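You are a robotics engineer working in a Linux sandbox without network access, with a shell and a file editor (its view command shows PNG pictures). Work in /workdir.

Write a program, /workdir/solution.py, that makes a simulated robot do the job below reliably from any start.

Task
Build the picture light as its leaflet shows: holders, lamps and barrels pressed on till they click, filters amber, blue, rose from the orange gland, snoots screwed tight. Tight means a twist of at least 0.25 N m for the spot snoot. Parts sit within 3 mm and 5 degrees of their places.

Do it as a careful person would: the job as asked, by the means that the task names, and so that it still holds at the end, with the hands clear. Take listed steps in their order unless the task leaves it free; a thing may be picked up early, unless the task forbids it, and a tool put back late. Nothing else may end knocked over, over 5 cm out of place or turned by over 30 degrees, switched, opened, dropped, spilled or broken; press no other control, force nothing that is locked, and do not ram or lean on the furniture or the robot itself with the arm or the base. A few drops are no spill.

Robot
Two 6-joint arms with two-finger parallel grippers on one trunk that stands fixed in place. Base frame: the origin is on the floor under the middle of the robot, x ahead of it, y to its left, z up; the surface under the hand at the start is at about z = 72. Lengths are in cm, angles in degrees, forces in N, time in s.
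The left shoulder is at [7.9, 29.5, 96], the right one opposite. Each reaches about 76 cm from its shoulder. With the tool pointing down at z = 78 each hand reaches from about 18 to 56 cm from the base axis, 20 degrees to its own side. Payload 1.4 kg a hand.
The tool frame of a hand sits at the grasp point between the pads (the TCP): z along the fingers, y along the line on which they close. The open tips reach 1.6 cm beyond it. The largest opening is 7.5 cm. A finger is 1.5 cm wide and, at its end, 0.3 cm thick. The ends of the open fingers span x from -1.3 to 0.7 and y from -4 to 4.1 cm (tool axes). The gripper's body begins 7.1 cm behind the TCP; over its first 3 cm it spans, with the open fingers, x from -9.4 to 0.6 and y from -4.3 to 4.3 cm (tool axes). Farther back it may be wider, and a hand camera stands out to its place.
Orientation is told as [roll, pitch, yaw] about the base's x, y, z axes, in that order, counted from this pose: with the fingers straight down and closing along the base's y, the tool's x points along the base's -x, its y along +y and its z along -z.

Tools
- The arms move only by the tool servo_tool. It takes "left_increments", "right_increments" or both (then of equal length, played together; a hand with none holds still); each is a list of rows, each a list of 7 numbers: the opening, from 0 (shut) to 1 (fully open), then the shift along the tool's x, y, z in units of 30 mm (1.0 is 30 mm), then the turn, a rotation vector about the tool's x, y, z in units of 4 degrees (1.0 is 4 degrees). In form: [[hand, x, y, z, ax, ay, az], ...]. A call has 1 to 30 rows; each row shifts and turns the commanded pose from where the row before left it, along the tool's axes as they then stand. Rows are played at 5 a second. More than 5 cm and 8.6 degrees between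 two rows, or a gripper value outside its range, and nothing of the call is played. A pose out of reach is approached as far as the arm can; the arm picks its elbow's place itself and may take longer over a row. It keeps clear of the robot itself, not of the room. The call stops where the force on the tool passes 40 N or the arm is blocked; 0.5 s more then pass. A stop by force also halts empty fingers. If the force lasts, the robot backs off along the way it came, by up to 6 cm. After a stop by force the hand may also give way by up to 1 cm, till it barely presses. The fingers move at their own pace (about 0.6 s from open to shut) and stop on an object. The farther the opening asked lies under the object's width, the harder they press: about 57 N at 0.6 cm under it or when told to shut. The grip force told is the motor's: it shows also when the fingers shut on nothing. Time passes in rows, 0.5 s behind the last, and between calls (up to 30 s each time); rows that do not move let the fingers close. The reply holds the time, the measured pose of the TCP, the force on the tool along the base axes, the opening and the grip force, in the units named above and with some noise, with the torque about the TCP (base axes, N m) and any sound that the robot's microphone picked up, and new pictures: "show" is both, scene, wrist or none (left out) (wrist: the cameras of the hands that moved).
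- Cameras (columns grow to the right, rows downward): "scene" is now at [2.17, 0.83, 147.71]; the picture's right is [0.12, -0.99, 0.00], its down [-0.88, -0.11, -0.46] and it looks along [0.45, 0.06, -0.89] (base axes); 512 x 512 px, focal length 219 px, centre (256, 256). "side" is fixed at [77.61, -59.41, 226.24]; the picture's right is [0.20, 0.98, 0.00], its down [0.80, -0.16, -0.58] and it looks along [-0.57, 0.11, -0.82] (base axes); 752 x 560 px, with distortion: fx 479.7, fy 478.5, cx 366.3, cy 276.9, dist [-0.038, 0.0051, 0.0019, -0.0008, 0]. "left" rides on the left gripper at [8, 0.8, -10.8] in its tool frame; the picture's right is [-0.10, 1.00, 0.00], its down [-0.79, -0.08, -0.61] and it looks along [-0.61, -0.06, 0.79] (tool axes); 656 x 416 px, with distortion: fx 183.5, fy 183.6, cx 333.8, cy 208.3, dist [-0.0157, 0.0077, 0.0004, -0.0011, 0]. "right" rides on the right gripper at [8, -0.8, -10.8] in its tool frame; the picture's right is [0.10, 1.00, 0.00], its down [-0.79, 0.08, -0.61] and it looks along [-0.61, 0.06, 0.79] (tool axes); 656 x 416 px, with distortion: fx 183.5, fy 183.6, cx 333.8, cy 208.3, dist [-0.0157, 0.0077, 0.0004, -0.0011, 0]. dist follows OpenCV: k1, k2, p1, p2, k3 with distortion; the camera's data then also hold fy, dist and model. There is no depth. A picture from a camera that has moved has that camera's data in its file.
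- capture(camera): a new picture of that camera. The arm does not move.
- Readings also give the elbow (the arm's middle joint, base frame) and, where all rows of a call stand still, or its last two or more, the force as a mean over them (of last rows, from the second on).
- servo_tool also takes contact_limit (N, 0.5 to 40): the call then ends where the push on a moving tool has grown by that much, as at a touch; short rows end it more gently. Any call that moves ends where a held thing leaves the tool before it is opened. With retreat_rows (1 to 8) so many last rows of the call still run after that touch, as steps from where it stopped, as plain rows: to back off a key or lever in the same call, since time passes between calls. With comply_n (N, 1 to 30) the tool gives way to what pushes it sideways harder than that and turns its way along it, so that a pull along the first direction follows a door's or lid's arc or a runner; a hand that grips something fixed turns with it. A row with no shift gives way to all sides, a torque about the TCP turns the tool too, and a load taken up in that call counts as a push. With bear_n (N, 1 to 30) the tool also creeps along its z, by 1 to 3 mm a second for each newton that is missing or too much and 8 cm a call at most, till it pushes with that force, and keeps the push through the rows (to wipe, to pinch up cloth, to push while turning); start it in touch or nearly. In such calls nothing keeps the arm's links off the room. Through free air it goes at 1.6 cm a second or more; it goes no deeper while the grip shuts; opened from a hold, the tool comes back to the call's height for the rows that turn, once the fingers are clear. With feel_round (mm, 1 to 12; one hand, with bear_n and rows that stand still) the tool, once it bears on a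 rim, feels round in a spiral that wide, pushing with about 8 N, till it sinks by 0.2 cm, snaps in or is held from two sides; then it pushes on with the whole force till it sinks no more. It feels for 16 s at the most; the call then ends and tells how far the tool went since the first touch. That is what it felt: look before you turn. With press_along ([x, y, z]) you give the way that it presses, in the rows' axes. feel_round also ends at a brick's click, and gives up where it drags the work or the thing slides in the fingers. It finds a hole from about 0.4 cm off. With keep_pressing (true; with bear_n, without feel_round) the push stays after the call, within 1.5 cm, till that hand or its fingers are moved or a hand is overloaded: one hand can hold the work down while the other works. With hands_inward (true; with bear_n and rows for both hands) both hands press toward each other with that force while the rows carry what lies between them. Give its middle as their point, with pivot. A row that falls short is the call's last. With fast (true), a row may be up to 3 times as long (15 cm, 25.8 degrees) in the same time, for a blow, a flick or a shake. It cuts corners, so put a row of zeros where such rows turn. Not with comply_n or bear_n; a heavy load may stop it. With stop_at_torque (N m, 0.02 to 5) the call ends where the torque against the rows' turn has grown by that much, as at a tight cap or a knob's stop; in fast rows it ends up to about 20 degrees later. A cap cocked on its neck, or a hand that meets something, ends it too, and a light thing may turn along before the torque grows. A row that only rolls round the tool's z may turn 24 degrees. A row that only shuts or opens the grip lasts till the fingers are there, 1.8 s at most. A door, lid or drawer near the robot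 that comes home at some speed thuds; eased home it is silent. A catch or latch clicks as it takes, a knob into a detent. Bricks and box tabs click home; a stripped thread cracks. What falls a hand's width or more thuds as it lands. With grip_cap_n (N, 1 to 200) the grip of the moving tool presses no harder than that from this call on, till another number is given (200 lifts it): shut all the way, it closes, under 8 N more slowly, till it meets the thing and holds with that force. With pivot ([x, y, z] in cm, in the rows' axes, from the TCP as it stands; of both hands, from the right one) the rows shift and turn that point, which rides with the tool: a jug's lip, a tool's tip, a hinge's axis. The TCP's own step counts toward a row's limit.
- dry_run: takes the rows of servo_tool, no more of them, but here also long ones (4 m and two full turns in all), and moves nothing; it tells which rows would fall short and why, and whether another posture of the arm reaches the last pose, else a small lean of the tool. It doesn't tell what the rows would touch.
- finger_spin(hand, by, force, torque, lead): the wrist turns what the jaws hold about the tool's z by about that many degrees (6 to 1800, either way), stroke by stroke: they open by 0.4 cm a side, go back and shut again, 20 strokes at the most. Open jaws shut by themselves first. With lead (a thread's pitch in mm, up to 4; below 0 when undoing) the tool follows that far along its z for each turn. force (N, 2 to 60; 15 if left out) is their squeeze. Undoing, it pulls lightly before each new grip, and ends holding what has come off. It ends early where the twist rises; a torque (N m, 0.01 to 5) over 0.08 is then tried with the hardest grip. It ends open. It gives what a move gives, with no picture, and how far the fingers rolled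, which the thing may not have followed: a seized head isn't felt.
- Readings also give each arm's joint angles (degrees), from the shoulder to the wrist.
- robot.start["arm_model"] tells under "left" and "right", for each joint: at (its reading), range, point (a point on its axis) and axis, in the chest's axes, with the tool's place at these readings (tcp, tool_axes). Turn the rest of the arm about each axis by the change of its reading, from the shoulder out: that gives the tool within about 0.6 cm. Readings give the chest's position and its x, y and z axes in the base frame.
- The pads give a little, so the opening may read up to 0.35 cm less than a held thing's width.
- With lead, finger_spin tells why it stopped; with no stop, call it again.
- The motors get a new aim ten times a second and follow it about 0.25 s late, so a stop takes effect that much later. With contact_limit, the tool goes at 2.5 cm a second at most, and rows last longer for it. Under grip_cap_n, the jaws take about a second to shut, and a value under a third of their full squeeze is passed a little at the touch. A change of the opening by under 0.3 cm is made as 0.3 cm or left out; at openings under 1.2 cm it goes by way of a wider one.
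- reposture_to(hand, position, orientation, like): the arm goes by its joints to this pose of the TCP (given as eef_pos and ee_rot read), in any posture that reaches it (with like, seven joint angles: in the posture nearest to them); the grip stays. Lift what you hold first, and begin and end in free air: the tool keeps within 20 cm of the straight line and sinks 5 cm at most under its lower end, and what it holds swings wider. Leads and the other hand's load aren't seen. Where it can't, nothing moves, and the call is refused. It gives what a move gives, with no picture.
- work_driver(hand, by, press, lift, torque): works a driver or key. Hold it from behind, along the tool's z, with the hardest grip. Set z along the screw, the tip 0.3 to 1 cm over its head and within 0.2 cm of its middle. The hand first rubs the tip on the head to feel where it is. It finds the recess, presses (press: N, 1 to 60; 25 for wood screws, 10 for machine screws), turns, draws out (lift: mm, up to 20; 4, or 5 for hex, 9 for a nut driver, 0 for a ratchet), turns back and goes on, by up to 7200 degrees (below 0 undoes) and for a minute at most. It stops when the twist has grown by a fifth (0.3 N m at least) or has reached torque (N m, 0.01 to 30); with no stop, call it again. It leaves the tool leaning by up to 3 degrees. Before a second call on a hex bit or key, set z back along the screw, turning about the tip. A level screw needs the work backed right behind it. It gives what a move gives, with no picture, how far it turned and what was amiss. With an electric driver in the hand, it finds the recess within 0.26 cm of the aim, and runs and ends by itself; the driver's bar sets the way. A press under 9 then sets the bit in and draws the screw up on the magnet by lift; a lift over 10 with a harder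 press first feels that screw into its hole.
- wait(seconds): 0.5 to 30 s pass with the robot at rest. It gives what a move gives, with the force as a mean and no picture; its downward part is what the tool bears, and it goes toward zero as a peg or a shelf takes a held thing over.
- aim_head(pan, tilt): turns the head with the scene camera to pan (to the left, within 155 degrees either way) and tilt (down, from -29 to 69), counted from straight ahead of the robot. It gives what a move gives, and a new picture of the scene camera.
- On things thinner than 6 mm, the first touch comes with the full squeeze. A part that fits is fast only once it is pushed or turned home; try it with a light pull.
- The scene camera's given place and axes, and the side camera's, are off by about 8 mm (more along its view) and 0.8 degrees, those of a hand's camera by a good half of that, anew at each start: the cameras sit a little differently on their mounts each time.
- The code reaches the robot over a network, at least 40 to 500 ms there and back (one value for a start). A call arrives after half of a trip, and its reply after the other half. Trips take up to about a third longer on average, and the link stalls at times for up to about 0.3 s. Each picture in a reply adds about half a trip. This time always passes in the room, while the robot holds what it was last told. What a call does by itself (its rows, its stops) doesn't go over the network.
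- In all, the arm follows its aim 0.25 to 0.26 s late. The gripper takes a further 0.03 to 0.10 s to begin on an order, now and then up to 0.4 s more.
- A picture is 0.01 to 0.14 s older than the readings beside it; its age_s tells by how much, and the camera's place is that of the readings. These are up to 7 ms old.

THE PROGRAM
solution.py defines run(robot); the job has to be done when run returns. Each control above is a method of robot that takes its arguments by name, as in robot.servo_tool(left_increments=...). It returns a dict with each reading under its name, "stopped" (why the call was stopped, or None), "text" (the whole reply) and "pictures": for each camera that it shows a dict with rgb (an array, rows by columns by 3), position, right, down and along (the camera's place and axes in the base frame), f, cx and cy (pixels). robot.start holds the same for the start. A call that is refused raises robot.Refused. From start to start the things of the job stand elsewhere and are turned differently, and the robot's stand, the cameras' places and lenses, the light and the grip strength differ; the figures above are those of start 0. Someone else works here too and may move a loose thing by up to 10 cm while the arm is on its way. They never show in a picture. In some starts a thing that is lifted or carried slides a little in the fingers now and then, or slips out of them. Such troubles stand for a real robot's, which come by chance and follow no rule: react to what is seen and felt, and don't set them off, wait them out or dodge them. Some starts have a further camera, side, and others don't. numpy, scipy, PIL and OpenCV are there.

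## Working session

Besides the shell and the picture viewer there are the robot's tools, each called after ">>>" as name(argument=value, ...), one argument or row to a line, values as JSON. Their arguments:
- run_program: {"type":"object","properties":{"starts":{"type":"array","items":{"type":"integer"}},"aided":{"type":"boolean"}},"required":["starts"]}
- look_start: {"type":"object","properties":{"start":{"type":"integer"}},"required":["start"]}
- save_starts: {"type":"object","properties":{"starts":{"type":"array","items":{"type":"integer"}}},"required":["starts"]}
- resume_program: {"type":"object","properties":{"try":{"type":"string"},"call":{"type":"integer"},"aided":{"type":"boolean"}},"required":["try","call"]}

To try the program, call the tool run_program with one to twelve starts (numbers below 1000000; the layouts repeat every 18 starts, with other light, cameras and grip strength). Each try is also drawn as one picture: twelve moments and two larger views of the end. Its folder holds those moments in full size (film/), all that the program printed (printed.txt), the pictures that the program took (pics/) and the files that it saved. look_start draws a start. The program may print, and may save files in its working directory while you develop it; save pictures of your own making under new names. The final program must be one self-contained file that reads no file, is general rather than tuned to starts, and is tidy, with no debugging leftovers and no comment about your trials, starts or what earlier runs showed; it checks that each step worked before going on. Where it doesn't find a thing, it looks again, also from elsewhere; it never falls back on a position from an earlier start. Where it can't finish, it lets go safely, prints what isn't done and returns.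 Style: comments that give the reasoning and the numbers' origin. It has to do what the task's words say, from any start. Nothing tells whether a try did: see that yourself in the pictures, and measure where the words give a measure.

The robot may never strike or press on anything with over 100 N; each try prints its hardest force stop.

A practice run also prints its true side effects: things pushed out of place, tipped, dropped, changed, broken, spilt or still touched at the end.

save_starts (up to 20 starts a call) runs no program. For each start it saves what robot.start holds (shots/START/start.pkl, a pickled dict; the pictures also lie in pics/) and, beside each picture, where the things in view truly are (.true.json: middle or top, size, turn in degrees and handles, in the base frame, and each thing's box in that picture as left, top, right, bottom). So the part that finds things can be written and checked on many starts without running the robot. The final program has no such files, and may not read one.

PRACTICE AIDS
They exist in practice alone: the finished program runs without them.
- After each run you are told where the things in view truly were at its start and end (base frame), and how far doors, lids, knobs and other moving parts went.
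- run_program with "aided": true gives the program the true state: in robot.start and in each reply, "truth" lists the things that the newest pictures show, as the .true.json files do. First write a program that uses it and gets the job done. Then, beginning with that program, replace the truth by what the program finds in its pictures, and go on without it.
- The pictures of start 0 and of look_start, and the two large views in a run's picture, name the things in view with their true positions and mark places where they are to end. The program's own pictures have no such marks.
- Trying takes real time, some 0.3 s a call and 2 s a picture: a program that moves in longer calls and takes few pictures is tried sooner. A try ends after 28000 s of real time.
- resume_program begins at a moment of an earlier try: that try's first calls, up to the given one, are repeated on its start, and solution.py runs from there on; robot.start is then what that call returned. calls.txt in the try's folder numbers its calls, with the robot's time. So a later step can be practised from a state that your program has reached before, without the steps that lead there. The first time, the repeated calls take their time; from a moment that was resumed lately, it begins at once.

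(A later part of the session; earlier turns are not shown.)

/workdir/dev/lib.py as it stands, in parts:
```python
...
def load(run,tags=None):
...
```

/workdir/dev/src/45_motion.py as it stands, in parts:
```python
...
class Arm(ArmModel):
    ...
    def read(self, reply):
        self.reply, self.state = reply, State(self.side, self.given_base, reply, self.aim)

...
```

```bash
cd /workdir/dev/src; cat 60_plan* 70_handling*
```

```text
# ---------------------------------------------------------------------------
# Planning: which hand takes a part how, and whether it must be put down on the way
# ---------------------------------------------------------------------------

# grip:  height on the part's axis at which it is held, and how far down the pads that lies
# width: what the fingers read there
# socket, seat: the part that takes it, and its own underside's height in that part's frame
# entry: how far above its seat its end meets the socket's rim
# tilt:  degrees that its top leans away from the arm as it enters. With one edge low it
#        finds the rim from twice as far off; a peg and a ring need opposite edges low.
# leans: the hand's least and greatest lean at the seat, from the part's axis. Between them
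#        the camera sees the socket past the part, and the lamp's plug under its reflector.
Kind = namedtuple("Kind", "grip width socket seat entry tilt leans")
FILTER = Kind((1.3, 1.15), 4.6, "barrel", 4.35, 0.6, 0, (0, 35))
KINDS = {"holder": Kind((4.5, 0.6), 4.9, "bar", 1.45, 1.15, -4, (0, 50)),
         "lamp": Kind((3.25, 0.4), 3.38, "holder", 5.05, 0.5, -3, (0, 45)),
         "barrel": Kind((3.6, 0.4), 4.88, "holder", 5.0, 0.95, 5, (10, 50)),
         "amber": FILTER, "blue": FILTER, "rose": FILTER,
         "snoot": Kind((1.4, 0.6), 5.55, "barrel", 3.8, 1.15, 4, (10, 45))}
KEYED = ("holder", "lamp")  # their plugs are oblong, and go in either way round
# The ways in which a part rests: tilt of its axis, turn about that axis, and the risk
# (as a cost) that it falls over or rolls when it is put down so.
RESTS = {"holder": [(0, 0, 3), (68, 90, 0), (92, 0, 0.5), (180, 0, 1)],
         "lamp": [(0, 0, np.inf), (68, 90, 1), (68, 0, np.inf), (180, 0, 1)],
         "barrel": [(0, 0, 0), (90, 0, 3), (180, 0, 1)], "snoot": [(0, 0, 0), (90, 0, 4), (180, 0, 1)],
         **{colour: [(0, 0, 0), (90, 0, 6), (180, 0, 1)] for colour in ("amber", "blue", "rose")}}
APPROACH = 6.0  # cm that the hand comes straight down
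PUTTING_DOWN = 2.5  # the cost of one more grasp, against that of a cramped one


def resting(kind, tilt, roll):
    """The part's pose when it rests on the plane z = 0 with its middle over the origin."""
    part = Thing(kind, pose(rotation=turn(1, tilt) @ turn(2, roll)))
    return shifted(part.frame, -np.r_[part.middle[:2], apply(part.frame, part.corners)[:, 2].min()])


def holds(kind, leans=np.arange(-175, 180, 10), azimuths=np.arange(0, 360, 10)):
    """The ways to hold a part across its axis, as poses of the part in the tool frame."""
    azimuth, lean = (grid.ravel() for grid in np.meshgrid(azimuths, leans))
    axes = turn(2, azimuth) @ turn(1, -lean) @ FINGERS_DOWN
    height, depth = KINDS[kind].grip
    grips = inverse(pose(height * Z - axes @ [-0.3, 0, depth], axes))  # the pads' middle is at x = -0.3
    # No wider piece of the part, such as a holder's foot, may come between the fingers.
    hand = Thing("hand", pose(), hand_solids(KINDS[kind].width + 0.3))
    return grips[clearance(apply(grips, Thing(kind, pose()).corners), [hand]) > 0]


def lean_of(grips):
    """The hand's lean from the part's axis, positive where it lowers the camera."""
    return np.degrees(np.arctan2(-grips[..., 0, 2], -grips[..., 2, 2]))


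def cramp(bench, arm, tools, opening, but):
    """How risky it is to work at these tool poses, coming from above (inf: impossible)."""
    costs = np.full(len(tools), np.inf)
    live = np.flatnonzero(tools[:, 2, 2] < -0.45)  # leaning further, the hand's body meets the board
    poses = np.stack([shifted(tools[live], up * Z) for up in (0, 1.5, APPROACH + 1)], 1)
    joints = backward(arm.base, poses)
    reach, trunk = joint_room(joints).min(1), trunk_room(arm, joints).min(1)
    kept = (reach > 0) & (trunk > 0.3)
    live, poses, joints, reach, trunk = (values[kept] for values in (live, poses, joints, reach, trunk))
    if not len(live):
        return costs
    floors = [bench.table, bench.board]
    others = [*bench.scene(*but, *floors), *bench.around, CHEST]
    fingers = apply(poses, finger_points(opening))
    # The fingers come to within 2 mm of where they are sent; the body's model is rougher.
    room = np.minimum(clearance(fingers, others).min(1),
                      clearance(apply(poses, BODY_POINTS), floors + others).min(1) - 0.3)
    floor = clearance(fingers[:, 0], floors)
    tilt = angle_between(poses[:, 0, :3, 2], -Z)
    cost = (4 * np.exp(-room / 0.5) + 0.7 * np.exp(-floor / 0.3) + 2 * np.exp(-reach / 5) + np.exp(-trunk)
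            + (tilt / 60)**2 + (joints[:, 0, 4] / 60)**2 + (joints[:, 0, 5] / 200)**2)
    costs[live] = np.where((room > 0.15) & (floor > 0), cost, np.inf)
    return costs


def pick_opening(kind):
    return min(KINDS[kind].width + 2.2, FULL_OPENING)


def seat_of(bench, kind, slot):
    """Where the part belongs: upright in its socket as that now stands."""
    socket = bench.bar.frame @ pose([(slot - 1) * PITCH, 0, 0]) if kind == "holder" else \
        bench.stations[slot][KINDS[kind].socket].frame
    place = socket[:3, 3] + socket[:3, 2] * KINDS[kind].seat
    return pose(place, turn(2, heading(socket[:3, 0])))


def tilted(arm, kind, frame):
    """The frame with the tilt that this kind of part has as it enters."""
    across = unit(np.cross(Z, frame[:3, 3] - arm.base[:3, 3]))
    return nudged(frame, np.r_[0, 0, 0, KINDS[kind].tilt * across])


def seat_costs(bench, arm, kind, slot, grips):
    """For each grip, the cost of mounting the part with it, and the part's turn that gives it."""
    least, most = KINDS[kind].leans
    lean = lean_of(grips)
    excess = np.abs(lean - np.clip(lean, least, most))
    usable = np.flatnonzero(excess < 9)
    turns = np.arange(0, 360, 180 if kind in KEYED else 10)
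    seats = seat_of(bench, kind, slot) @ pose(rotation=turn(2, turns))
    entries = np.array([tilted(arm, kind, shifted(seat, [0, 0, KINDS[kind].entry])) for seat in seats])
    own, costs = bench.stations[slot].values(), np.full((len(grips), len(turns)), np.inf)
    # A round part's grips differ only in their lean, so one of each is worked out.
    _, first, same = np.unique((lean if kind not in KEYED else np.arange(len(grips)))[usable].round(1),
                               return_index=True, return_inverse=True)
    if len(usable):
        tools = [(frames @ inverse(grips[usable[first]])[:, None]).reshape(-1, 4, 4) for frames in (seats, entries)]
        worst = np.maximum(*(cramp(bench, arm, poses, KINDS[kind].width + 1.4, own) for poses in tools))
        costs[usable] = worst.reshape(len(first), -1)[same]
    # The lower the camera, the less it tells of how far off the socket is.
    costs += ((np.maximum(lean - 25, 0) / 14)**2 + (excess / 4)**2)[:, None]
    return costs.min(1), turns[costs.argmin(1)]


def free_spots(bench, but, count=14):
    """Places on the bare board with the most room round them, some way apart."""
    local = np.stack(np.meshgrid(np.arange(-36, 29, 1.5), np.arange(-11, 11.1, 1.5), [0.5]), -1).reshape(-1, 3)
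    spots = apply(bench.board.frame, local)
    racks = Thing("racks", bench.board.frame, bench.board.solids[1:])
    room = clearance(spots[:, None], [racks, *bench.scene(*but, bench.table, bench.board)], enough=7)
    room -= 0.01 * np.hypot(spots[:, 0] - 36, spots[:, 1] / 2)  # rather where both hands work at ease
    chosen = []
    while len(chosen) < count and room.max() > 3.4:
        chosen.append(spots[room.argmax()] - 0.5 * Z)
        room[np.linalg.norm(spots - chosen[-1], axis=1) < 5] = 0
    return chosen


class Plan:
    """The cost still to come of holding a part with each arm and grip, on its way to a slot."""

    def __init__(self, bench, part, slot, grips):
        self.bench, self.part, self.grips = bench, part, grips
        seats = [seat_costs(bench, arm, part.kind, slot, grips) for arm in bench.arms]
        self.mounting, self.turns = (np.array(column) for column in zip(*seats))
        self.costs, self.stops, self.via = self.mounting.copy(), [], np.full(self.mounting.shape, -1)

    def handling(self, frames):
        """The cost of taking or leaving the part at these poses: by pose, arm and grip."""
        tools = frames[:, None] @ inverse(self.grips)
        # The fingers must close level, or one of them would have to go under the part.
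        level = np.abs(tools[..., 2, 1]) < 0.12 + 0.3 * (np.abs(frames[:, 2, 2:3]) > 0.85)
        costs = np.full((len(frames), 2, len(self.grips)), np.inf)
        for k, arm in enumerate(self.bench.arms):
            costs[:, k][level] = cramp(self.bench, arm, tools[level], pick_opening(self.part.kind), [self.part])
        return costs

    def allow_stops(self):
        """Add the ways by which the part is put down and taken anew, up to twice."""
        kind, frames, risks = self.part.kind, [], []
        for tilt, roll, risk in RESTS[kind]:
            headings = [0] if kind not in KEYED and tilt in (0, 180) else np.arange(0, 360, 20)
            rests = pose(rotation=turn(2, np.array(headings))) @ resting(kind, tilt, roll)
            if risk < np.inf and (tilt != 180 or kind not in KEYED):
                frames += [shifted(rests, spot) for spot in free_spots(self.bench, [self.part])]
                risks += [risk] * (sum(map(len, frames)) - len(risks))
        if not frames:
            return
        self.stops, handling = np.concatenate(frames), np.concatenate([self.handling(some) for some in frames])
        for _ in range(2):
            onward = (handling + self.costs).min((1, 2)) + risks + PUTTING_DOWN
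            through = handling + onward[:, None, None]
            better = through.min(0) < self.costs
            self.costs, self.via = np.where(better, through.min(0), self.costs), np.where(better, through.argmin(0), self.via)

    def picks(self):
        """The whole cost of beginning with each arm and grip, where the part now lies."""
        return self.handling(self.part.frame[None])[0] + self.costs

# ---------------------------------------------------------------------------
# Taking a part and putting it down
# ---------------------------------------------------------------------------

LYING = (0.6, 0.6, 0.05, 0.3, 0.3, 8)  # how far a resting part may be off where it was seen


def stand_up(bench):
    """Set all that is built upright on the bar."""
    for slot, station in enumerate(bench.stations):
        for kind, part in station.items():
            part.frame = seat_of(bench, kind, slot)


def see_held(bench, view, fresh=False):
    """Measure how the held part sits in the fingers.

    One picture hardly tells the distance. So a part fresh from the board is taken to be at
    the height that it had there, and later it is taken to slide only downwards.
    """
    held = view.arm.held
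    spread = (0.3, 0.3, 0.03, 2, 2, 3) if fresh else (0.02, 0.1, 0.3, 1.5, 1.5, 1.5)
    axes = turn(2, heading(view.tool[:3, 1]) - 90)
    fits = []
    for sunk, swung in [(0, 0), (0.5, 0), (1, 0), *((sunk, swung) for sunk in (0, 0.6) for swung in (-24, -12, 12, 24))]:
        held.frame = shifted(view.tool @ pose(rotation=turn(1, swung)) @ held.grip, -sunk * Z)
        pivot = pose((held.frame @ pose(KINDS[held.kind].grip[0] * Z))[:3, 3], axes)
        share = fit_things([view], [held], bench.scene(), spread, (5, 4, 3, 2, 1.5), pivot)
        fits.append((share + 0.1 * (not fits), inverse(view.tool) @ held.frame))
        if fits[0][0] > 0.65:
            break
    note("held", held.kind, np.round([fit[0] for fit in fits], 2), "lean", lean_of(held.grip).round(1), "moved", max(fits, key=lambda fit: fit[0])[1][:3, 3] - held.grip[:3, 3])
    share, held.grip = max(fits, key=lambda fit: fit[0])
    held.frame = view.tool @ held.grip
    if share < 0.3:
        raise Trouble(f"the {held.kind} does not show in the fingers")


def look_round(bench, arm, fresh=False):
    """A picture from where the arm is, by which its model and its hold are set right."""
    view = arm.view()
    if arm.held:
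        see_held(bench, view, fresh)
    fit_camera(view, [bench.bar, bench.board], [*bench.scene(), *filter(None, [arm.held])])
    arm.trust(view)
    return view


def see_plug(bench, arm):
    """Hold the lamp out to the other camera, to learn how its plug is turned.

    The reflector hides the plug from above, and on the board it stands in its own shade.
    """
    lamp = arm.held
    bench.travel(arm, backward(arm.base, pose([38, 0, 104], turn(2, -80 * arm.outward) @ turn(1, -95) @ FINGERS_DOWN)))
    lamp.frame = arm.tool @ lamp.grip
    view = bench.look_at(arm.other, lamp.frame[:3, 3], 16, 60, 100 * arm.outward)
    if view is None:
        raise Trouble("the other camera cannot get to see the lamp's plug")
    seen = Thing("lamp", lamp.frame, lamp.solids[1:3])
    shifts = lattice(0.9, 0.06) @ lamp.frame[:3, :3].T
    seen.frame = shifted(seen.frame, shifts[edge_match([view], seen, limbs(arm), shifts).argmax()])
    fit_things([view], [seen], limbs(arm), (0.1, 0.1, 0.1, 5, 5, 1), (3, 3, 2, 1.5), seen.frame @ pose(Z))
    # The plug is white on the dull end of the reflector.
    pixels = view.pixels(apply(seen.frame, lattice(1.5, 0.05) + Z))
    spins = np.arange(0, 180, 1.5)
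    paints = np.array([cast(view.eye, view.rays(pixels), [lamp.at(seen.frame @ pose(rotation=turn(2, spin)))])[1] for spin in spins])
    inner = np.isin(paints, (WHITE, DULL)).all(0)
    likeness = np.corrcoef(view.sample(pixels[inner]).mean(1), paints[:, inner] == WHITE)[0, 1:]
    note("plug", spins[likeness.argmax()], likeness.max().round(2), likeness.min().round(2), seen.frame[:3, 3] - lamp.frame[:3, 3])
    if likeness.max() < 0.35:
        raise Trouble("the lamp's plug does not show clearly")
    lamp.grip = lamp.grip @ pose(rotation=turn(2, spins[likeness.argmax()]))


def reach_for(arm, tool):
    """Bring the open hand down to the tool pose, again if it stops off it."""
    aim = tool
    for _ in range(3):
        arm.follow(arm.line_to(shifted(aim, 2 * Z), aim), 1.0, contact_limit=20)
        miss = arm.tool[:3, 3] - tool[:3, 3]
        note("reach", miss)
        if abs(miss[2]) < 0.2 and np.linalg.norm(miss) < 0.4:
            return
        aim = shifted(aim, -0.7 * np.clip(miss, -0.4, 0.4))
    if np.linalg.norm(miss) > 0.6:
        raise Trouble("the hand is held up on its way")


def take(bench, arm, part, grip):
    """Grasp the part, from the pose before it, and lift it."""
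    reach_for(arm, part.frame @ inverse(grip))
    arm.grip(0)
    note("width", arm.state.width)
    if abs(arm.state.width - KINDS[part.kind].width) > 0.45:
        raise Trouble(f"the fingers did not close on the {part.kind} as planned")
    # The fingers draw the part to their middle and square it to their faces.
    grip = inverse(arm.tool) @ part.frame
    centre = grip @ pose(KINDS[part.kind].grip[0] * Z)
    squared = nudged(centre, np.r_[0, -centre[1, 3], 0, np.degrees(np.cross(centre[:3, 2], unit(centre[:3, 2] * [1, 0, 1])))])
    part.grip, arm.held = squared @ inverse(centre) @ grip, part
    bench.loose.remove(part)
    arm.follow(arm.line_to(shifted(arm.tool, [0, 0, 4])), 1.5)
    look_round(bench, arm, fresh=True)


def let_go(arm):
    """Open the fingers a little and lift them off."""
    width, arm.held = arm.state.width, None
    arm.grip(width + 1.4)
    arm.follow(arm.line_to(shifted(arm.tool, APPROACH * Z)), 1.5)


def put_down(bench, arm, frame):
    part = arm.held
    bench.travel(arm, backward(arm.base, shifted(frame, [0, 0, 4]) @ inverse(part.grip)))
    look_round(bench, arm)
    tool = frame @ inverse(part.grip)
    arm.follow(arm.line_to(shifted(tool, [0, 0, 1]), shifted(tool, [0, 0, -0.25])), 0.7, contact_limit=20)
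    miss = arm.tool[:3, 3] - tool[:3, 3]
    note("put down", miss)
    if miss[2] > 0.6:
        raise Trouble(f"something lies under the {part.kind}")
    part.frame = shifted(frame, miss * [1, 1, 0])
    bench.loose.append(part)
    let_go(arm)
```

```bash
cd /workdir/dev/src; cat 75_mount*; cat ../xpick.py; cat ../lib.py; cat ../off.py
```

```text
# ---------------------------------------------------------------------------
# Mounting a part
# ---------------------------------------------------------------------------

class Search:
    """Where a socket may truly be, from where it seems to be, judged by how deep each try sank."""

    CELL = 0.04

    def __init__(self, moving, fixed, entry, sightline):
        steps = np.arange(-110, 111) * self.CELL
        ground = entry[:3, 3] + np.stack(np.meshgrid(steps, steps, [0], indexing="ij"), -1).reshape(-1, 3)

        def heights(things, side):
            eye = entry[:3, 3] + 2000 * side * Z
            rays = unit(ground - eye)
            return np.clip(2000 * side + cast(eye, rays, things)[0] * rays[:, 2], -9, 9).reshape(len(steps), -1)

        # Chamfers and the play of the stack forgive about one cell on each side.
        top, under = cv2.erode(heights(fixed, 1), np.ones((3, 3))), heights(moving, -1)
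        under[:30] = under[-30:] = under[:, :30] = under[:, -30:] = 9
        rows, columns = np.nonzero(under < 1.2)
        self.sinks = np.array([[np.min(under[rows, columns] - top[rows + i, columns + j], initial=0.3)
                                for j in range(-30, 31)] for i in range(-30, 31)])
        self.sunk = self.sinks.max()  # 3 mm down a part is in, unless the fingers meet the rim before
        self.offsets = np.stack(np.meshgrid(*[steps[95:-95]] * 3, indexing="ij"), -1)
        # A picture tells least of the distance along its line of sight.
        along = self.offsets @ sightline
        across = np.linalg.norm(self.offsets - along[..., None] * sightline, axis=-1)
        self.belief = (1 + (along / 0.4)**2 + (across / 0.17)**2)**-4.0

    def best(self):
        """The offset at which the part is likeliest to go in."""
        chances = fftconvolve(self.belief.sum(2), cv2.GaussianBlur(1.0 * (self.sinks > self.sunk - 0.05), (0, 0), 1.5), "same")
        height = np.average(self.offsets[..., 2], weights=self.belief)
        return np.r_[self.offsets[np.unravel_index(chances.argmax(), chances.shape)][0, :2], height]

    def learn(self, reached):
        """Take in where the part came to rest; tells whether that is in the socket."""
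        beside = reached - self.offsets
        rows, columns = np.moveaxis(np.clip(np.round(beside[..., :2] / self.CELL).astype(int) + 30, 0, 60), -1, 0)
        surprise = np.minimum(-beside[..., 2], self.sunk) - self.sinks[rows, columns]
        self.belief *= 0.03 + cv2.GaussianBlur(np.exp(-0.5 * (surprise / 0.07)**2), (0, 0), 1.2)
        return self.best()[2] - reached[2] > 0.85 * self.sunk


class Mounting:
    """Brings the part that an arm holds into its socket and fixes it there.

    The fits leave about half a millimetre, but a joint that starts to slide jumps by half a
    degree, which is 4 mm for the shoulder. So the large joints only bring the part near. The
    wrist, backed off and returned, sets it over the socket; the shoulder alone then lowers it.
    """

    def __init__(self, bench, arm, slot, spin):
        self.bench, self.arm, self.slot, self.spin = bench, arm, slot, spin
        self.kind, self.stack = arm.held.kind, list(bench.stations[slot].values())
        self.offset = np.zeros(6)

    @property
    def seat(self):
        return seat_of(self.bench, self.kind, self.slot) @ pose(rotation=turn(2, self.spin))

    @property
    def entry(self):
        return nudged(tilted(self.arm, self.kind, shifted(self.seat, KINDS[self.kind].entry * Z)), self.offset)

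    @property
    def part(self):
        return self.arm.tool @ self.arm.held.grip

    @property
    def depth(self):
        return self.entry[2, 3] - self.part[2, 3]

    def joints_for(self, frame):
        return backward(self.arm.base, frame @ inverse(self.arm.held.grip))

    def sight(self):
        """Measure the part, the hand and the socket in one picture."""
        bench, held, view = self.bench, self.arm.held, self.arm.view()
        stand_up(bench)
        see_held(bench, view)
        share = fit_camera(view, [bench.bar], [*bench.scene(), held])[0]
        held.frame = view.tool @ held.grip
        self.arm.trust(view)
        if self.stack:
            # A holder has some degrees of play in its slot, and all on it sways with it.
            q = fit_things([view], self.stack, [*bench.scene(), held], (0.12, 0.12, 0.04, 1.5, 1.5, 1.5),
                       (6, 4, 3, 2, 1.5), self.stack[0].frame @ pose(0.6 * Z))
            note("stack", round(q, 2), to_vector(self.stack[0].frame[:3, :3] @ seat_of(bench, "holder", self.slot)[:3, :3].T), self.stack[0].frame[:3, 3] - seat_of(bench, "holder", self.slot)[:3, 3])
        note("bar", round(share, 2))
        if share < 0.3:
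            raise Trouble("the bar is not where it was")
        self.sightline = unit(held.middle - view.eye)

    def lowering(self, height=0.0):
        """The joints' turns that bring the part to this height over its entry, by shoulder and wrist.

        Also gives where it would land by the shoulder alone (x, y, z and turn, from the entry),
        and the slopes of these four by the joints.
        """
        part, entry = self.part, shifted(self.entry, height * Z)
        slopes = jacobian(self.arm.base, self.arm.joints, part[:3, 3])[[0, 1, 2, 5]]
        wanted = np.r_[entry[:3, 3] - part[:3, 3], to_vector(entry[:3, :3] @ part[:3, :3].T)[2] * (self.kind in KEYED)]
        free = [1, 3, 4, 5] if self.kind in KEYED else [1, 3, 4]
        turns = np.zeros(6)
        turns[free] = np.linalg.solve(slopes[:len(free), free], wanted[:len(free)])
        return turns, slopes[:, 1] * wanted[2] / slopes[2, 1] - wanted, slopes

    def set_wrist(self, height=0.0, tolerance=0.07):
        arm = self.arm
        for _ in range(4):
            turns, landing, slopes = self.lowering(height)
            if np.hypot(*landing[:2]) < tolerance and abs(landing[3]) < 0.8:
                return
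            sideways = np.linalg.norm(slopes[:2] - np.outer(slopes[:2, 1], slopes[2] / slopes[2, 1]), axis=0)
            needed = np.r_[0, 0, 0, (np.abs(turns) * sideways > 0.6 * tolerance)[3:5], abs(landing[3]) > 0.7]
            way = needed * np.where(slopes[2] > 0, -1, 1)  # backing off then lifts the part
            goal = arm.state.joints + needed * turns
            arm.send([goal - 1.6 * way, goal - 1.6 * way, goal + way * arm.lags], 2)
            arm.lags += 0.3 * needed * (np.clip(way * arm.state.lag, 0.4, 1.1) - arm.lags)

    def swing(self, height):
        """Bring the part to this height over its entry by the shoulder alone."""
        change = np.eye(6)[1] * (self.depth + height) / self.lowering()[2][2, 1]
        change += FRICTION * np.sign(change)
        self.arm.send([self.arm.state.joints + share * change for share in (0.5, 0.7, 0.85, 1)], 2)

    def hover(self, height):
        """Come down to this height over the entry, on the arc that the shoulder will follow."""
        joints = self.joints_for(self.entry)
        joints[1] += height / jacobian(self.arm.base, joints, self.entry[:3, 3])[2, 1]
        above = backward(self.arm.base, shifted(forward(self.arm.base, joints), 1.5 * Z))
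        self.arm.follow([above, joints], 1.0, rest=2)

    def enter(self):
        """Try the part on its socket till it sinks in, each time where that is now likeliest."""
        arm = self.arm
        # A lamp stands in the way of its barrel, which must first be set right over it.
        proud = [part for part in self.stack if (self.kind, part.kind) == ("barrel", "lamp")]
        self.bench.travel(arm, self.joints_for(shifted(self.entry, (7 if proud else 4) * Z)))
        self.sight()
        if proud:
            arm.follow([self.joints_for(shifted(self.entry, 4.4 * Z))], 1.0, rest=2)
            self.set_wrist(-self.depth, 0.15)
        hand = Thing("hand", self.entry @ inverse(arm.held.grip), hand_solids(arm.state.width)[:2])
        search = Search([arm.held.at(self.entry), hand], [self.bench.bar, *(part for part in self.stack if part not in proud)],
                        self.entry, self.sightline)
        height = 0.55 - search.sinks[22:-22, 22:-22].min()
        note("hover", round(height, 2), "in-area mm2", 0.16 * np.sum(search.sinks >= 0.3), search.best())
        self.hover(height)
        self.set_wrist(tolerance=0.12)
        for attempt in range(24):
            if attempt % 4 == 0:
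                self.sight()
            self.offset = np.r_[search.best(), 0, 0, (self.kind in KEYED) * min(attempt / 2, 5) * np.sin(2.4 * attempt)]
            self.set_wrist()
            self.swing(-0.75)
            reached = self.part[:3, 3] - self.entry[:3, 3] + self.offset[:3]
            note("peck", attempt, "aim", 10 * self.offset[:3], "reached", 10 * reached, "Fz", self.arm.state.force[2])
            if search.learn(reached):
                return
            self.swing(height + 0.2)
        raise Trouble(f"the {self.kind} does not find its socket")

    def straighten(self):
        """Tip the part upright about its lower end, which a light push keeps in the socket."""
        for _ in range(2):
            part = self.part
            tilt = np.degrees(np.cross(part[:3, 2], Z))
            if np.linalg.norm(tilt) > 1:
                path = [self.joints_for(nudged(part, np.r_[0, 0, 0, share * tilt])) for share in np.linspace(0.2, 1, 5)]
                self.arm.follow(path, 1.0, push=6)
                note("straight", np.degrees(np.cross(self.part[:3, 2], Z)), self.part[:3, 3] - self.seat[:3, 3], self.arm.state.force)

    def press(self):
        """Push straight down, harder and harder, till the part clicks."""
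        arm = self.arm
        anchor, per_newton = arm.state.joints, arm.lead(arm.joints, self.part[:3, 3], 1.0)
        force, clicked = 6, False
        for goal in (14, 22, 28, 33, 37):
            reply = arm.send(anchor + np.outer(np.linspace(force, goal, 4)[1:], per_newton), 2)
            force, clicked = goal, "snap" in reply["text"]
            note("press", goal, self.part[:3, 3] - self.seat[:3, 3], arm.state.force, clicked)
            if clicked:
                break
        arm.send(anchor + np.outer(np.linspace(force, 2, 5)[1:], per_newton), 2)
        note("unloaded", self.part[:3, 3] - self.seat[:3, 3], arm.state.force)
        return clicked

import pickle,sys,os,time
np.set_printoptions(precision=2,suppress=True,linewidth=200)
ROBOT=[None]
class Pk(pickle.Pickler):
    def persistent_id(s,o):
        if o is not None and o is ROBOT[0]: return 'robot'
        if type(o) is list:
            for k,v in SHAPES.items():
                if o is v: return 'S:'+k
        if isinstance(o,type) and globals().get(o.__name__) is o and o.__name__!='Rotation': return o.__name__
class Upk(pickle.Unpickler):
    def persistent_load(s,n): return ROBOT[0] if n=='robot' else SHAPES[n[2:]] if n[:2]=='S:' else globals()[n]
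def dump(o,f):
    with open(f,'wb') as h: Pk(h).dump(o)
def undump(f): return Upk(open(f,'rb')).load()
import glob,os,sys,pickle
_d='/workdir/dev/src'
for _f in sorted(glob.glob(_d+'/*.py')): exec(compile(open(_f).read(),_f,'exec'))
exec(open('/workdir/dev/xpick.py').read())
note=lambda *a:None
def overlay(view,things,others=(),scale=3,crop=None,found=None,label=None):
    im=cv2.resize(view.rgb[...,::-1],None,fx=scale,fy=scale,interpolation=cv2.INTER_CUBIC)
    def dot(p,c):
        for x,y in (p+.5)*scale-.5: cv2.circle(im,(int(round(x*4)),int(round(y*4))),3,c,-1,cv2.LINE_8,2)
    for t in things:
        oth=[o for o in list(things)+list(others) if o is not t]
        if t.kind=='hand':
            for s in t.solids:
                for a,b in s.edge_ends: dot(np.clip(view.pixels(apply(t.frame,np.linspace(a,b,25))),-9,999),(255,255,0))
            continue
        p,n,c=Edges.expected(view,t,oth,3.0)
        dot(view.pixels(apply(t.frame,p)),(0,255,0))
    for e in found or []: dot(e.targets,(0,0,255))
    if crop is not None:
        x0,y0,x1,y1=[int(c) for c in crop];P=300*scale
        im=cv2.copyMakeBorder(im,P,P,P,P,0)[P+y0*scale:P+y1*scale,P+x0*scale:P+x1*scale].copy()
    cv2.putText(im,str(getattr(view,'i','')) if label is None else label,(3,12),0,.45,(0,255,255))
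    return im
def sheet(ims,cols,out='/workdir/dev/m.png'):
    h=max(i.shape[0] for i in ims);w=max(i.shape[1] for i in ims)
    W=np.zeros((h*((len(ims)+cols-1)//cols),w*cols,3),np.uint8)
    for k,i in enumerate(ims): W[k//cols*h:k//cols*h+i.shape[0],k%cols*w:k%cols*w+i.shape[1]]=i
    cv2.imwrite(out,W)
def load(run,tags=None):
    log=pickle.load(open(run+'/log.pkl','rb'))
    arms={s:ArmModel(s,log[0]['rep']) for s in('left','right')};V=[];last=None
    for i,e in enumerate(log):
        if 'left_eef_pos' in e['rep']: last=e
        if (tags is None or e.get('tag') in tags):
            for side,c in e['rep'].get('pictures',{}).items():
                if side in arms:
                    v=View(arms[side],c,State(side,arms[side].given_base,last['rep'],last['aim'].get(side)));v.i=i;v.last=last;v.entry=e;V.append(v)
    return log,arms,V
def loadcal(run,tags=('cal','survey')):
    log,arms,V=load(run,tags);C=Calibration([arms['left'],arms['right']]);f=run+'/cal2.pkl'
    if not os.path.exists(f):
        x=pickle.load(open(run+'/cal.pkl','rb'))
        if len(x)==30:
            W=load(run,('cal','survey'))[2]
            for v in W: v.arm=arms[v.arm.side]
            C.begin([v for v in W if v.entry['tag']=='cal']);[v.place() for v in W];print(C.refine(W,(7,5,4,3,2,2,1.5),[C.bar,C.board]));x=C.numbers
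        pickle.dump(x,open(f,'wb'))
    C.numbers=pickle.load(open(f,'rb'));C.cameras([],C.numbers);C.bar.frame,C.board.frame=flat_pose(C.numbers[36:39]),flat_pose(C.numbers[39:])
    for v in V:v.place()
    return log,C,V
def captures(run,start=None):
    """views of an experiment, each with .things and .held as the program had them before the picture"""
    run='/workdir/runs/'+run;log=pickle.load(open(run+'/log.pkl','rb'));st=pickle.load(open('/workdir/runs/'+start+'/log.pkl','rb'))[0]['rep'] if start else log[0]['rep'];V=[];last=None
    for i,e in enumerate(log):
        if 'left_eef_pos' in e['rep']: last=e
        if 'state' in e:
            side=e['kw']['camera'];S=e['state'];a=ArmModel(side,st);a.adopt(S['errors'][side]);a.base=S['base'][side]
            v=View(a,e['rep']['pictures'][side],State(side,a.given_base,last['rep'],last['aim'].get(side)));v.i=i;v.entry=e;v.things=[Thing(k,f) for k,f in S['things']];v.held=a.held=None
            if side in S['held']: k,g=S['held'][side];v.held=a.held=Thing(k,v.tool@g);v.held.grip=g
            v.built=v.things[2:2+S['nbuilt']];V.append(v)
    return V
def around(v,p,r=45): c=v.pixels(np.array([p]))[0];return (c[0]-r,c[1]-r,c[0]+r,c[1]+r)
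"""offline bench from truth"""
exec(open('/workdir/dev/lib.py').read())
ALL=pickle.load(open('/workdir/dev/alltruth.pkl','rb'))
NAMES={'lamp holder':'holder','spot lamp':'lamp','spot barrel':'barrel','spot snoot':'snoot','rose filter':'rose','blue filter':'blue','amber filter':'amber'}
BOARDS=pickle.load(open('/workdir/dev/boards.pkl','rb')) if os.path.exists('/workdir/dev/boards.pkl') else {}
class Dummy:
    def __init__(s,n): s.start=pickle.load(open(f'/workdir/shots/{n}/start.pkl','rb'))
def offline(n,seed=0):
    rng=np.random.default_rng(seed);B=Bench(Dummy(n));T=ALL[n%18]
    b=[t for t in T if t['name']=='ceiling bar'][0]
    B.bar.frame=pose([*b['centre'][:2],BOARD_TOP],turn(2,b['yaw']))@pose([.9,0,0])
    if b['yaw']>0: B.bar.frame=B.bar.frame@pose(rotation=turn(2,180))
    B.board.frame=B.bar.frame@pose([0,-2.06,0])
    B.around=surroundings(B.board)
    for t in T:
        if t['name'] in NAMES:
            k=NAMES[t['name']];tilt=t.get('tilt') or 0
            R=turn(2,t['yaw']) if tilt<5 else turn(2,rng.uniform(0,360))@turn(1,tilt)@turn(2,90 if 60<tilt<75 else 0)
            p=Thing(k,pose(rotation=R));p.frame=shifted(p.frame,np.array(t['centre'])-p.middle);B.loose.append(p)
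    return B
```

```bash
cd /workdir; ls runs | tail -8; cut -c1-200 runs/029*/out.txt | head -70; tail -22 solution.py
```

```text
022_start0
023_start0
024_start0
025_start0
026_start0
027_start0
028_start0
029_start0
[118 0s] FETCH lamp left [47.29 29.81 73.2 ] cost 0.4 lean 14.999999999999998
[123 164s] seen 0.98 [ 0.14 -0.06 -0.01] [ 0.07  0.12 -0.67]
[124 169s] reach [-0.14  0.1  -0.09]
[125 170s] width 3.38
[127 172s] held lamp [0.85] lean 15.0 moved [ 0.02  0.09 -0.01]
[132 183s] plug 0.0 0.64 0.01 [-0.51 -0.12  0.14]
[132 183s] seat cost [0.28] [180]
[137 194s] held lamp [0.94] lean 11.4 moved [ 0.05  0.06 -0.09]
[137 194s] stack 1.0 [-0.06 -0.13  0.59] [ 0.02 -0.05 -0.  ]
[137 194s] bar 0.97
[137 194s] hover 0.6 in-area mm2 1.92 [0. 0. 0.]
[142 201s] held lamp [0.98] lean 12.6 moved [ 0.03 -0.03  0.01]
[142 201s] stack 1.0 [ 0.04 -0.38  0.6 ] [ 0.04 -0.05  0.  ]
[142 201s] bar 0.99
[147 210s] peck 0 aim [0. 0. 0.] reached [-2.35 -0.28 -1.17] Fz 3.1
[153 220s] peck 1 aim [ 0.8 -0.4 -0.9] reached [-1.56  0.21 -0.73] Fz 3.18
[159 231s] peck 2 aim [ 0.8  -0.4  -1.15] reached [-1.15  0.44 -0.62] Fz 3.34
[165 241s] peck 3 aim [ 0.8  -0.4  -1.18] reached [-1.78 -0.33 -0.61] Fz 2.97
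[167 243s] held lamp [0.97] lean 13.1 moved [-0.02 -0.01 -0.  ]
[167 243s] stack 1.0 [-0.08 -0.26  0.47] [ 0.05 -0.03 -0.  ]
[167 243s] bar 1.0
[172 251s] peck 4 aim [ 0.8  -0.4  -1.17] reached [-1.25 -0.1  -0.22] Fz 3.26
[178 262s] peck 5 aim [ 0.8  -0.4  -1.09] reached [-1.44 -0.45 -0.22] Fz 2.84
[184 272s] peck 6 aim [ 0.8  -0.4  -1.03] reached [-1.14 -0.02 -0.3 ] Fz 3.15
[190 282s] peck 7 aim [ 0.8  -0.4  -0.99] reached [-0.39  0.43 -0.22] Fz 3.04
[192 284s] held lamp [0.95] lean 12.9 moved [0.   0.01 0.01]
[192 284s] stack 1.0 [-0.26 -0.14  0.63] [ 0.05 -0.04  0.  ]
[192 284s] bar 0.99
[197 293s] peck 8 aim [ 0.8  -0.4  -0.95] reached [-1.02 -0.02 -0.42] Fz 3.46
[203 303s] peck 9 aim [ 0.8  -0.4  -0.95] reached [-1.48 -0.32 -0.33] Fz 2.68
[209 313s] peck 10 aim [ 0.8  -0.4  -0.93] reached [-1.7  -0.12 -0.63] Fz 2.87
[215 324s] peck 11 aim [ 0.8  -0.4  -0.94] reached [-1.72 -0.12 -0.36] Fz 3.87
[217 325s] held lamp [0.9] lean 12.9 moved [ 0.02 -0.01 -0.  ]
[217 325s] stack 1.0 [-0.27 -0.4   0.64] [ 0.05 -0.04 -0.  ]
[217 325s] bar 0.98
[222 334s] peck 12 aim [ 0.8  -0.4  -0.93] reached [-0.99 -0.27 -0.63] Fz 3.05
[228 344s] peck 13 aim [ 1.2  -0.4  -0.94] reached [-0.89 -0.35 -0.62] Fz 3.22
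[234 355s] peck 14 aim [ 1.2  -0.4  -0.95] reached [-1.55 -0.55 -0.55] Fz 4.27
[240 365s] peck 15 aim [ 1.2  -0.4  -0.95] reached [-0.97  0.01 -0.78] Fz 3.44
[242 367s] held lamp [0.85] lean 13.2 moved [ 0.01 -0.02 -0.  ]
[242 367s] stack 0.98 [-0.01 -0.2   0.62] [ 0.05 -0.04  0.01]
[242 367s] bar 0.98
[247 376s] peck 16 aim [ 1.2  -0.4  -0.97] reached [-1.76  0.11 -0.28] Fz 2.84
[253 386s] peck 17 aim [ 1.2  -0.4  -0.95] reached [-0.86  0.4  -0.16] Fz 3.28
[259 396s] peck 18 aim [ 1.2  -0.4  -0.92] reached [-0.96  0.7  -0.59] Fz 3.8
[265 407s] peck 19 aim [ 1.2  -0.4  -0.93] reached [-1.31  0.01  0.15] Fz 4.23
[267 408s] held lamp [0.92] lean 13.3 moved [ 0.02 -0.01 -0.01]
[267 408s] stack 0.99 [-0.23 -0.29  0.82] [ 0.05 -0.04 -0.  ]
[267 408s] bar 1.0
[272 417s] peck 20 aim [ 1.2  -0.4  -0.89] reached [-1.78 -0.32 -0.58] Fz 3.47
[278 428s] peck 21 aim [ 1.2  -0.4  -0.89] reached [-1.84 -1.11 -0.65] Fz 3.2
[284 438s] peck 22 aim [ 1.2 -0.4 -0.9] reached [-1.39 -0.12 -0.46] Fz 2.86
[290 448s] peck 23 aim [ 1.2  -0.4  -0.89] reached [-1.18 -0.27 -0.73] Fz 2.88
Traceback (most recent call last):
  File "solution.py", line 1622, in run
    main(robot,B,state)
    ~~~~^^^^^^^^^^^^^^^
  File "solution.py", line 1661, in main
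    M=fetch1(B,kind,2);M.enter();M.straighten()
                       ~~~~~~~^^
  File "solution.py", line 1505, in enter
    raise Trouble(f"the {self.kind} does not find its socket")
<run_path>.Trouble: the lamp does not find its socket
[291 450s] real 758 cpu 4
        if p.kind==kind and p.frame[2,2]>.99:
            pl=Plan(B,p,slot,G);c=pl.picks();best.append((c.min(),len(best),pl,*np.unravel_index(c.argmin(),c.shape)))
    c,_,pl,k,g=min(best);arm=B.arms[k];p=pl.part;note('FETCH',kind,arm.side,p.frame[:3,3],'cost',round(c,1),'lean',lean_of(G[g]))
    arm.opening=pick_opening(kind);B.travel(arm,backward(arm.base,shifted(p.frame@inverse(G[g]),APPROACH*Z)))
    v=look_round(B,arm);f=p.frame.copy();q=fit_things([v],[p],B.scene(),LYING[:5]+(LYING[5] if kind in KEYED else .01,),(8,6,4,3,2,1.5));note('seen',round(q,2),p.frame[:3,3]-f[:3,3],to_vector(p.frame[:3,:3]@f[:3,:3].T))
    take(B,arm,p,G[g])
    if kind=='lamp': see_plug(B,arm)
    c,t=seat_costs(B,arm,kind,slot,p.grip[None]);note('seat cost',c,t)
    return Mounting(B,arm,slot,t[0])
def done(B,M):
    p=M.arm.held;p.frame=M.seat;B.stations[M.slot][p.kind]=p;let_go(M.arm);r=M.arm.robot.capture(camera=M.arm.side);note('TRUTH',truth_near(r,p.frame[:3,3]))
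RESUME='025_start0/holder'
def main(robot,B,S):
    B.loose=[Thing(p.kind,p.frame) for p in B.loose]
    for p in B.loose:
        if p.frame[2,2]>.99: p.frame[2,3]=BOARD_TOP
    for kind in ('lamp','barrel'):
        M=fetch1(B,kind,2);M.enter();M.straighten()
        if not M.press(): return
        done(B,M);checkpoint(kind)
    M=fetch1(B,'rose',2);M.enter();M.straighten();done(B,M);checkpoint('rose')
    M=fetch1(B,'snoot',2);M.enter();M.straighten();checkpoint('snoot',M)
```

```bash
cd /workdir; ls runs/029_start0 runs/029_start0/film | head -40; cat dev/hist.py; cat > /tmp/a.py <<'E'
exec(open('/workdir/dev/lib.py').read())
log=pickle.load(open('/workdir/runs/029_start0/log.pkl','rb'))
for i,e in enumerate(log):
    for t in e['rep'].get('truth',[]):
        if t['name'] in('spot lamp','lamp holder') and abs(t['centre'][0]-35.3)<3 and abs(t['centre'][1]+6)<3: print(i+118,e['fn'],t['name'],t['centre'],t.get('size'),t['yaw'],t.get('tilt'))
E
python3 /tmp/a.py | head -40
```

```text
runs/029_start0:
calls.txt
film
film.png
log.pkl
out.txt
pics
printed.txt
solution.py

runs/029_start0/film:
00_156s.png
01_178s.png
02_188s.png
03_210s.png
04_234s.png
05_262s.png
06_277s.png
07_310s.png
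08_346s.png
09_386s.png
10_407s.png
11_450s.png
import pickle,sys,numpy as np
run=sys.argv[1];x,y=map(float,sys.argv[2:4]);lo,hi=map(int,sys.argv[4:6])
log=pickle.load(open(f'/workdir/runs/{run}/log.pkl','rb'));last=None
for i,e in list(enumerate(log))[lo:hi]:
    r=e['rep']
    s=' '.join(f"{t['name'].split()[1][:3]}{tuple(t['centre'])}y{t['yaw']:.0f}t{t.get('tilt')}" for t in r.get('truth',[]) if t['name']=='ceiling bar' or (np.hypot(t['centre'][0]-x,t['centre'][1]-y)<1.2 and 'holder' in t['name']))
    if s and s!=last: print(i,r.get('time_s'),s,'snap' if 'snap' in r['text'] else '');last=s
118 start lamp holder [35.2, -6.1, 77.6] [5.2, 5.0, 6.0] -88.0 0
119 dry_run lamp holder [35.2, -6.1, 77.6] [5.2, 5.0, 6.0] -88.0 0
120 servo_tool lamp holder [35.2, -6.1, 77.6] [5.2, 5.0, 6.0] -88.0 0
121 dry_run lamp holder [35.2, -6.1, 77.6] [5.2, 5.0, 6.0] -88.0 0
122 servo_tool lamp holder [35.2, -6.1, 77.6] [5.2, 5.0, 6.0] -88.0 0
123 capture lamp holder [35.2, -6.1, 77.6] [5.2, 5.0, 6.0] -88.0 0
124 servo_tool lamp holder [35.2, -6.1, 77.6] [5.2, 5.0, 6.0] -88.0 0
125 servo_tool lamp holder [35.2, -6.1, 77.6] [5.2, 5.0, 6.0] -88.0 0
126 servo_tool lamp holder [35.2, -6.1, 77.6] [5.2, 5.0, 6.0] -88.0 0
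127 capture lamp holder [35.2, -6.1, 77.6] [5.2, 5.0, 6.0] -88.0 0
128 dry_run lamp holder [35.2, -6.1, 77.6] [5.2, 5.0, 6.0] -88.0 0
129 servo_tool lamp holder [35.2, -6.1, 77.6] [5.2, 5.0, 6.0] -88.0 0
130 dry_run lamp holder [35.2, -6.1, 77.6] [5.2, 5.0, 6.0] -88.0 0
131 servo_tool lamp holder [35.2, -6.1, 77.6] [5.2, 5.0, 6.0] -88.0 0
132 capture lamp holder [35.2, -6.1, 77.6] [5.2, 5.0, 6.0] -88.0 0
133 dry_run lamp holder [35.2, -6.1, 77.6] [5.2, 5.0, 6.0] -88.0 0
134 servo_tool lamp holder [35.2, -6.1, 77.6] [5.2, 5.0, 6.0] -88.0 0
135 dry_run lamp holder [35.2, -6.1, 77.6] [5.2, 5.0, 6.0] -88.0 0
136 servo_tool spot lamp [35.2, -5.9, 85.7] [3.5, 3.5, 3.5] 92.0 4
136 servo_tool lamp holder [35.2, -6.1, 77.6] [5.2, 5.0, 6.0] -88.0 0
137 capture spot lamp [35.2, -5.9, 85.7] [3.5, 3.5, 3.5] 92.0 4
137 capture lamp holder [35.2, -6.1, 77.6] [5.2, 5.0, 6.0] -88.0 0
138 servo_tool spot lamp [35.4, -6.0, 82.2] [3.5, 3.5, 3.5] 93.0 5
138 servo_tool lamp holder [35.2, -6.1, 77.6] [5.2, 5.0, 6.0] -88.0 0
139 servo_tool spot lamp [35.3, -6.1, 82.2] [3.5, 3.5, 3.5] 93.0 5
139 servo_tool lamp holder [35.2, -6.1, 77.6] [5.2, 5.0, 6.0] -88.0 0
140 servo_tool spot lamp [35.3, -6.1, 82.2] [3.5, 3.5, 3.5] 93.0 5
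140 servo_tool lamp holder [35.2, -6.1, 77.6] [5.2, 5.0, 6.0] -88.0 0
141 servo_tool spot lamp [35.5, -6.2, 82.2] [3.5, 3.5, 3.5] 93.0 5
141 servo_tool lamp holder [35.2, -6.1, 77.6] [5.2, 5.0, 6.0] -88.0 0
142 capture spot lamp [35.5, -6.2, 82.2] [3.5, 3.5, 3.5] 93.0 5
142 capture lamp holder [35.2, -6.1, 77.6] [5.2, 5.0, 6.0] -88.0 0
143 servo_tool spot lamp [35.5, -6.2, 82.2] [3.5, 3.5, 3.5] 93.0 5
143 servo_tool lamp holder [35.2, -6.1, 77.6] [5.2, 5.0, 6.0] -88.0 0
144 servo_tool spot lamp [35.3, -6.0, 82.2] [3.5, 3.5, 3.5] 93.0 5
144 servo_tool lamp holder [35.2, -6.1, 77.6] [5.2, 5.0, 6.0] -88.0 0
145 servo_tool spot lamp [35.4, -6.1, 82.2] [3.5, 3.5, 3.5] 93.0 5
145 servo_tool lamp holder [35.2, -6.1, 77.6] [5.2, 5.0, 6.0] -88.0 0
146 servo_tool spot lamp [35.3, -6.1, 82.2] [3.5, 3.5, 3.5] 93.0 5
146 servo_tool lamp holder [35.2, -6.1, 77.6] [5.2, 5.0, 6.0] -88.0 0Traceback (most recent call last):
  File "/tmp/a.py", line 5, in <module>
    if t['name'] in('spot lamp','lamp holder') and abs(t['centre'][0]-35.3)<3 and abs(t['centre'][1]+6)<3: print(i+118,e['fn'],t['name'],t['centre'],t.get('size'),t['yaw'],t.get('tilt'))
                                                                                                           ~~~~~^^^^^^^^^^^^^^^^^^^^^^^^^^^^^^^^^^^^^^^^^^^^^^^^^^^^^^^^^^^^^^^^^^^^^^^^^^
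BrokenPipeError: [Errno 32] Broken pipe
```

```bash
cd /workdir; python3 /tmp/a.py | grep "spot lamp" | awk '{print $1,$5,$6,$7,$11,$12}' | sed -n 6,50p | paste - - - ; tail -30 runs/029_start0/printed.txt | cut -c1-250
```

```text
141 [35.5, -6.2, 82.2] 93.0 5	142 [35.5, -6.2, 82.2] 93.0 5	143 [35.5, -6.2, 82.2] 93.0 5
144 [35.3, -6.0, 82.2] 93.0 5	145 [35.4, -6.1, 82.2] 93.0 5	146 [35.3, -6.1, 82.2] 93.0 5
147 [35.2, -6.0, 81.6] 93.0 4	148 [35.2, -6.0, 81.7] 93.0 4	149 [35.2, -6.0, 81.8] 93.0 4
150 [35.2, -6.0, 81.7] 93.0 4	151 [35.2, -6.0, 81.8] 93.0 4	152 [35.2, -6.0, 81.8] 93.0 4
153 [35.2, -6.0, 81.7] 93.0 4	154 [35.2, -6.0, 81.7] 93.0 4	155 [35.2, -6.0, 81.7] 92.0 4
156 [35.2, -6.0, 81.7] 91.0 4	157 [35.2, -6.0, 81.7] 91.0 4	158 [35.2, -6.0, 81.7] 91.0 4
159 [35.2, -6.0, 81.7] 91.0 4	160 [35.2, -6.0, 81.7] 91.0 4	161 [35.2, -6.0, 81.7] 94.0 4
162 [35.2, -6.0, 81.7] 93.0 4	163 [35.2, -6.0, 81.7] 93.0 4	164 [35.2, -6.0, 81.7] 93.0 4
165 [35.2, -6.0, 81.7] 93.0 4	166 [35.2, -6.0, 81.7] 93.0 4	167 [35.2, -6.0, 81.7] 93.0 4
168 [35.2, -6.0, 81.7] 92.0 4	169 [35.3, -6.0, 81.7] 92.0 4	170 [35.3, -6.0, 81.7] 92.0 4
171 [35.3, -6.0, 81.7] 92.0 4	172 [35.2, -6.0, 81.7] 92.0 4	173 [35.3, -6.0, 81.7] 92.0 4
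174 [35.3, -6.0, 81.8] 91.0 4	175 [35.3, -6.0, 81.8] 91.0 4	176 [35.3, -6.0, 81.8] 91.0 4
177 [35.3, -6.0, 81.8] 91.0 4	178 [35.2, -6.0, 81.7] 91.0 4	179 [35.3, -6.0, 81.7] 91.0 4
180 [35.2, -6.0, 81.7] 95.0 4	181 [35.2, -6.0, 81.7] 95.0 4	182 [35.2, -6.0, 81.7] 95.0 4
183 [35.2, -6.0, 81.7] 95.0 4	184 [35.2, -6.0, 81.7] 95.0 4	185 [35.2, -6.0, 81.7] 95.0 4
```

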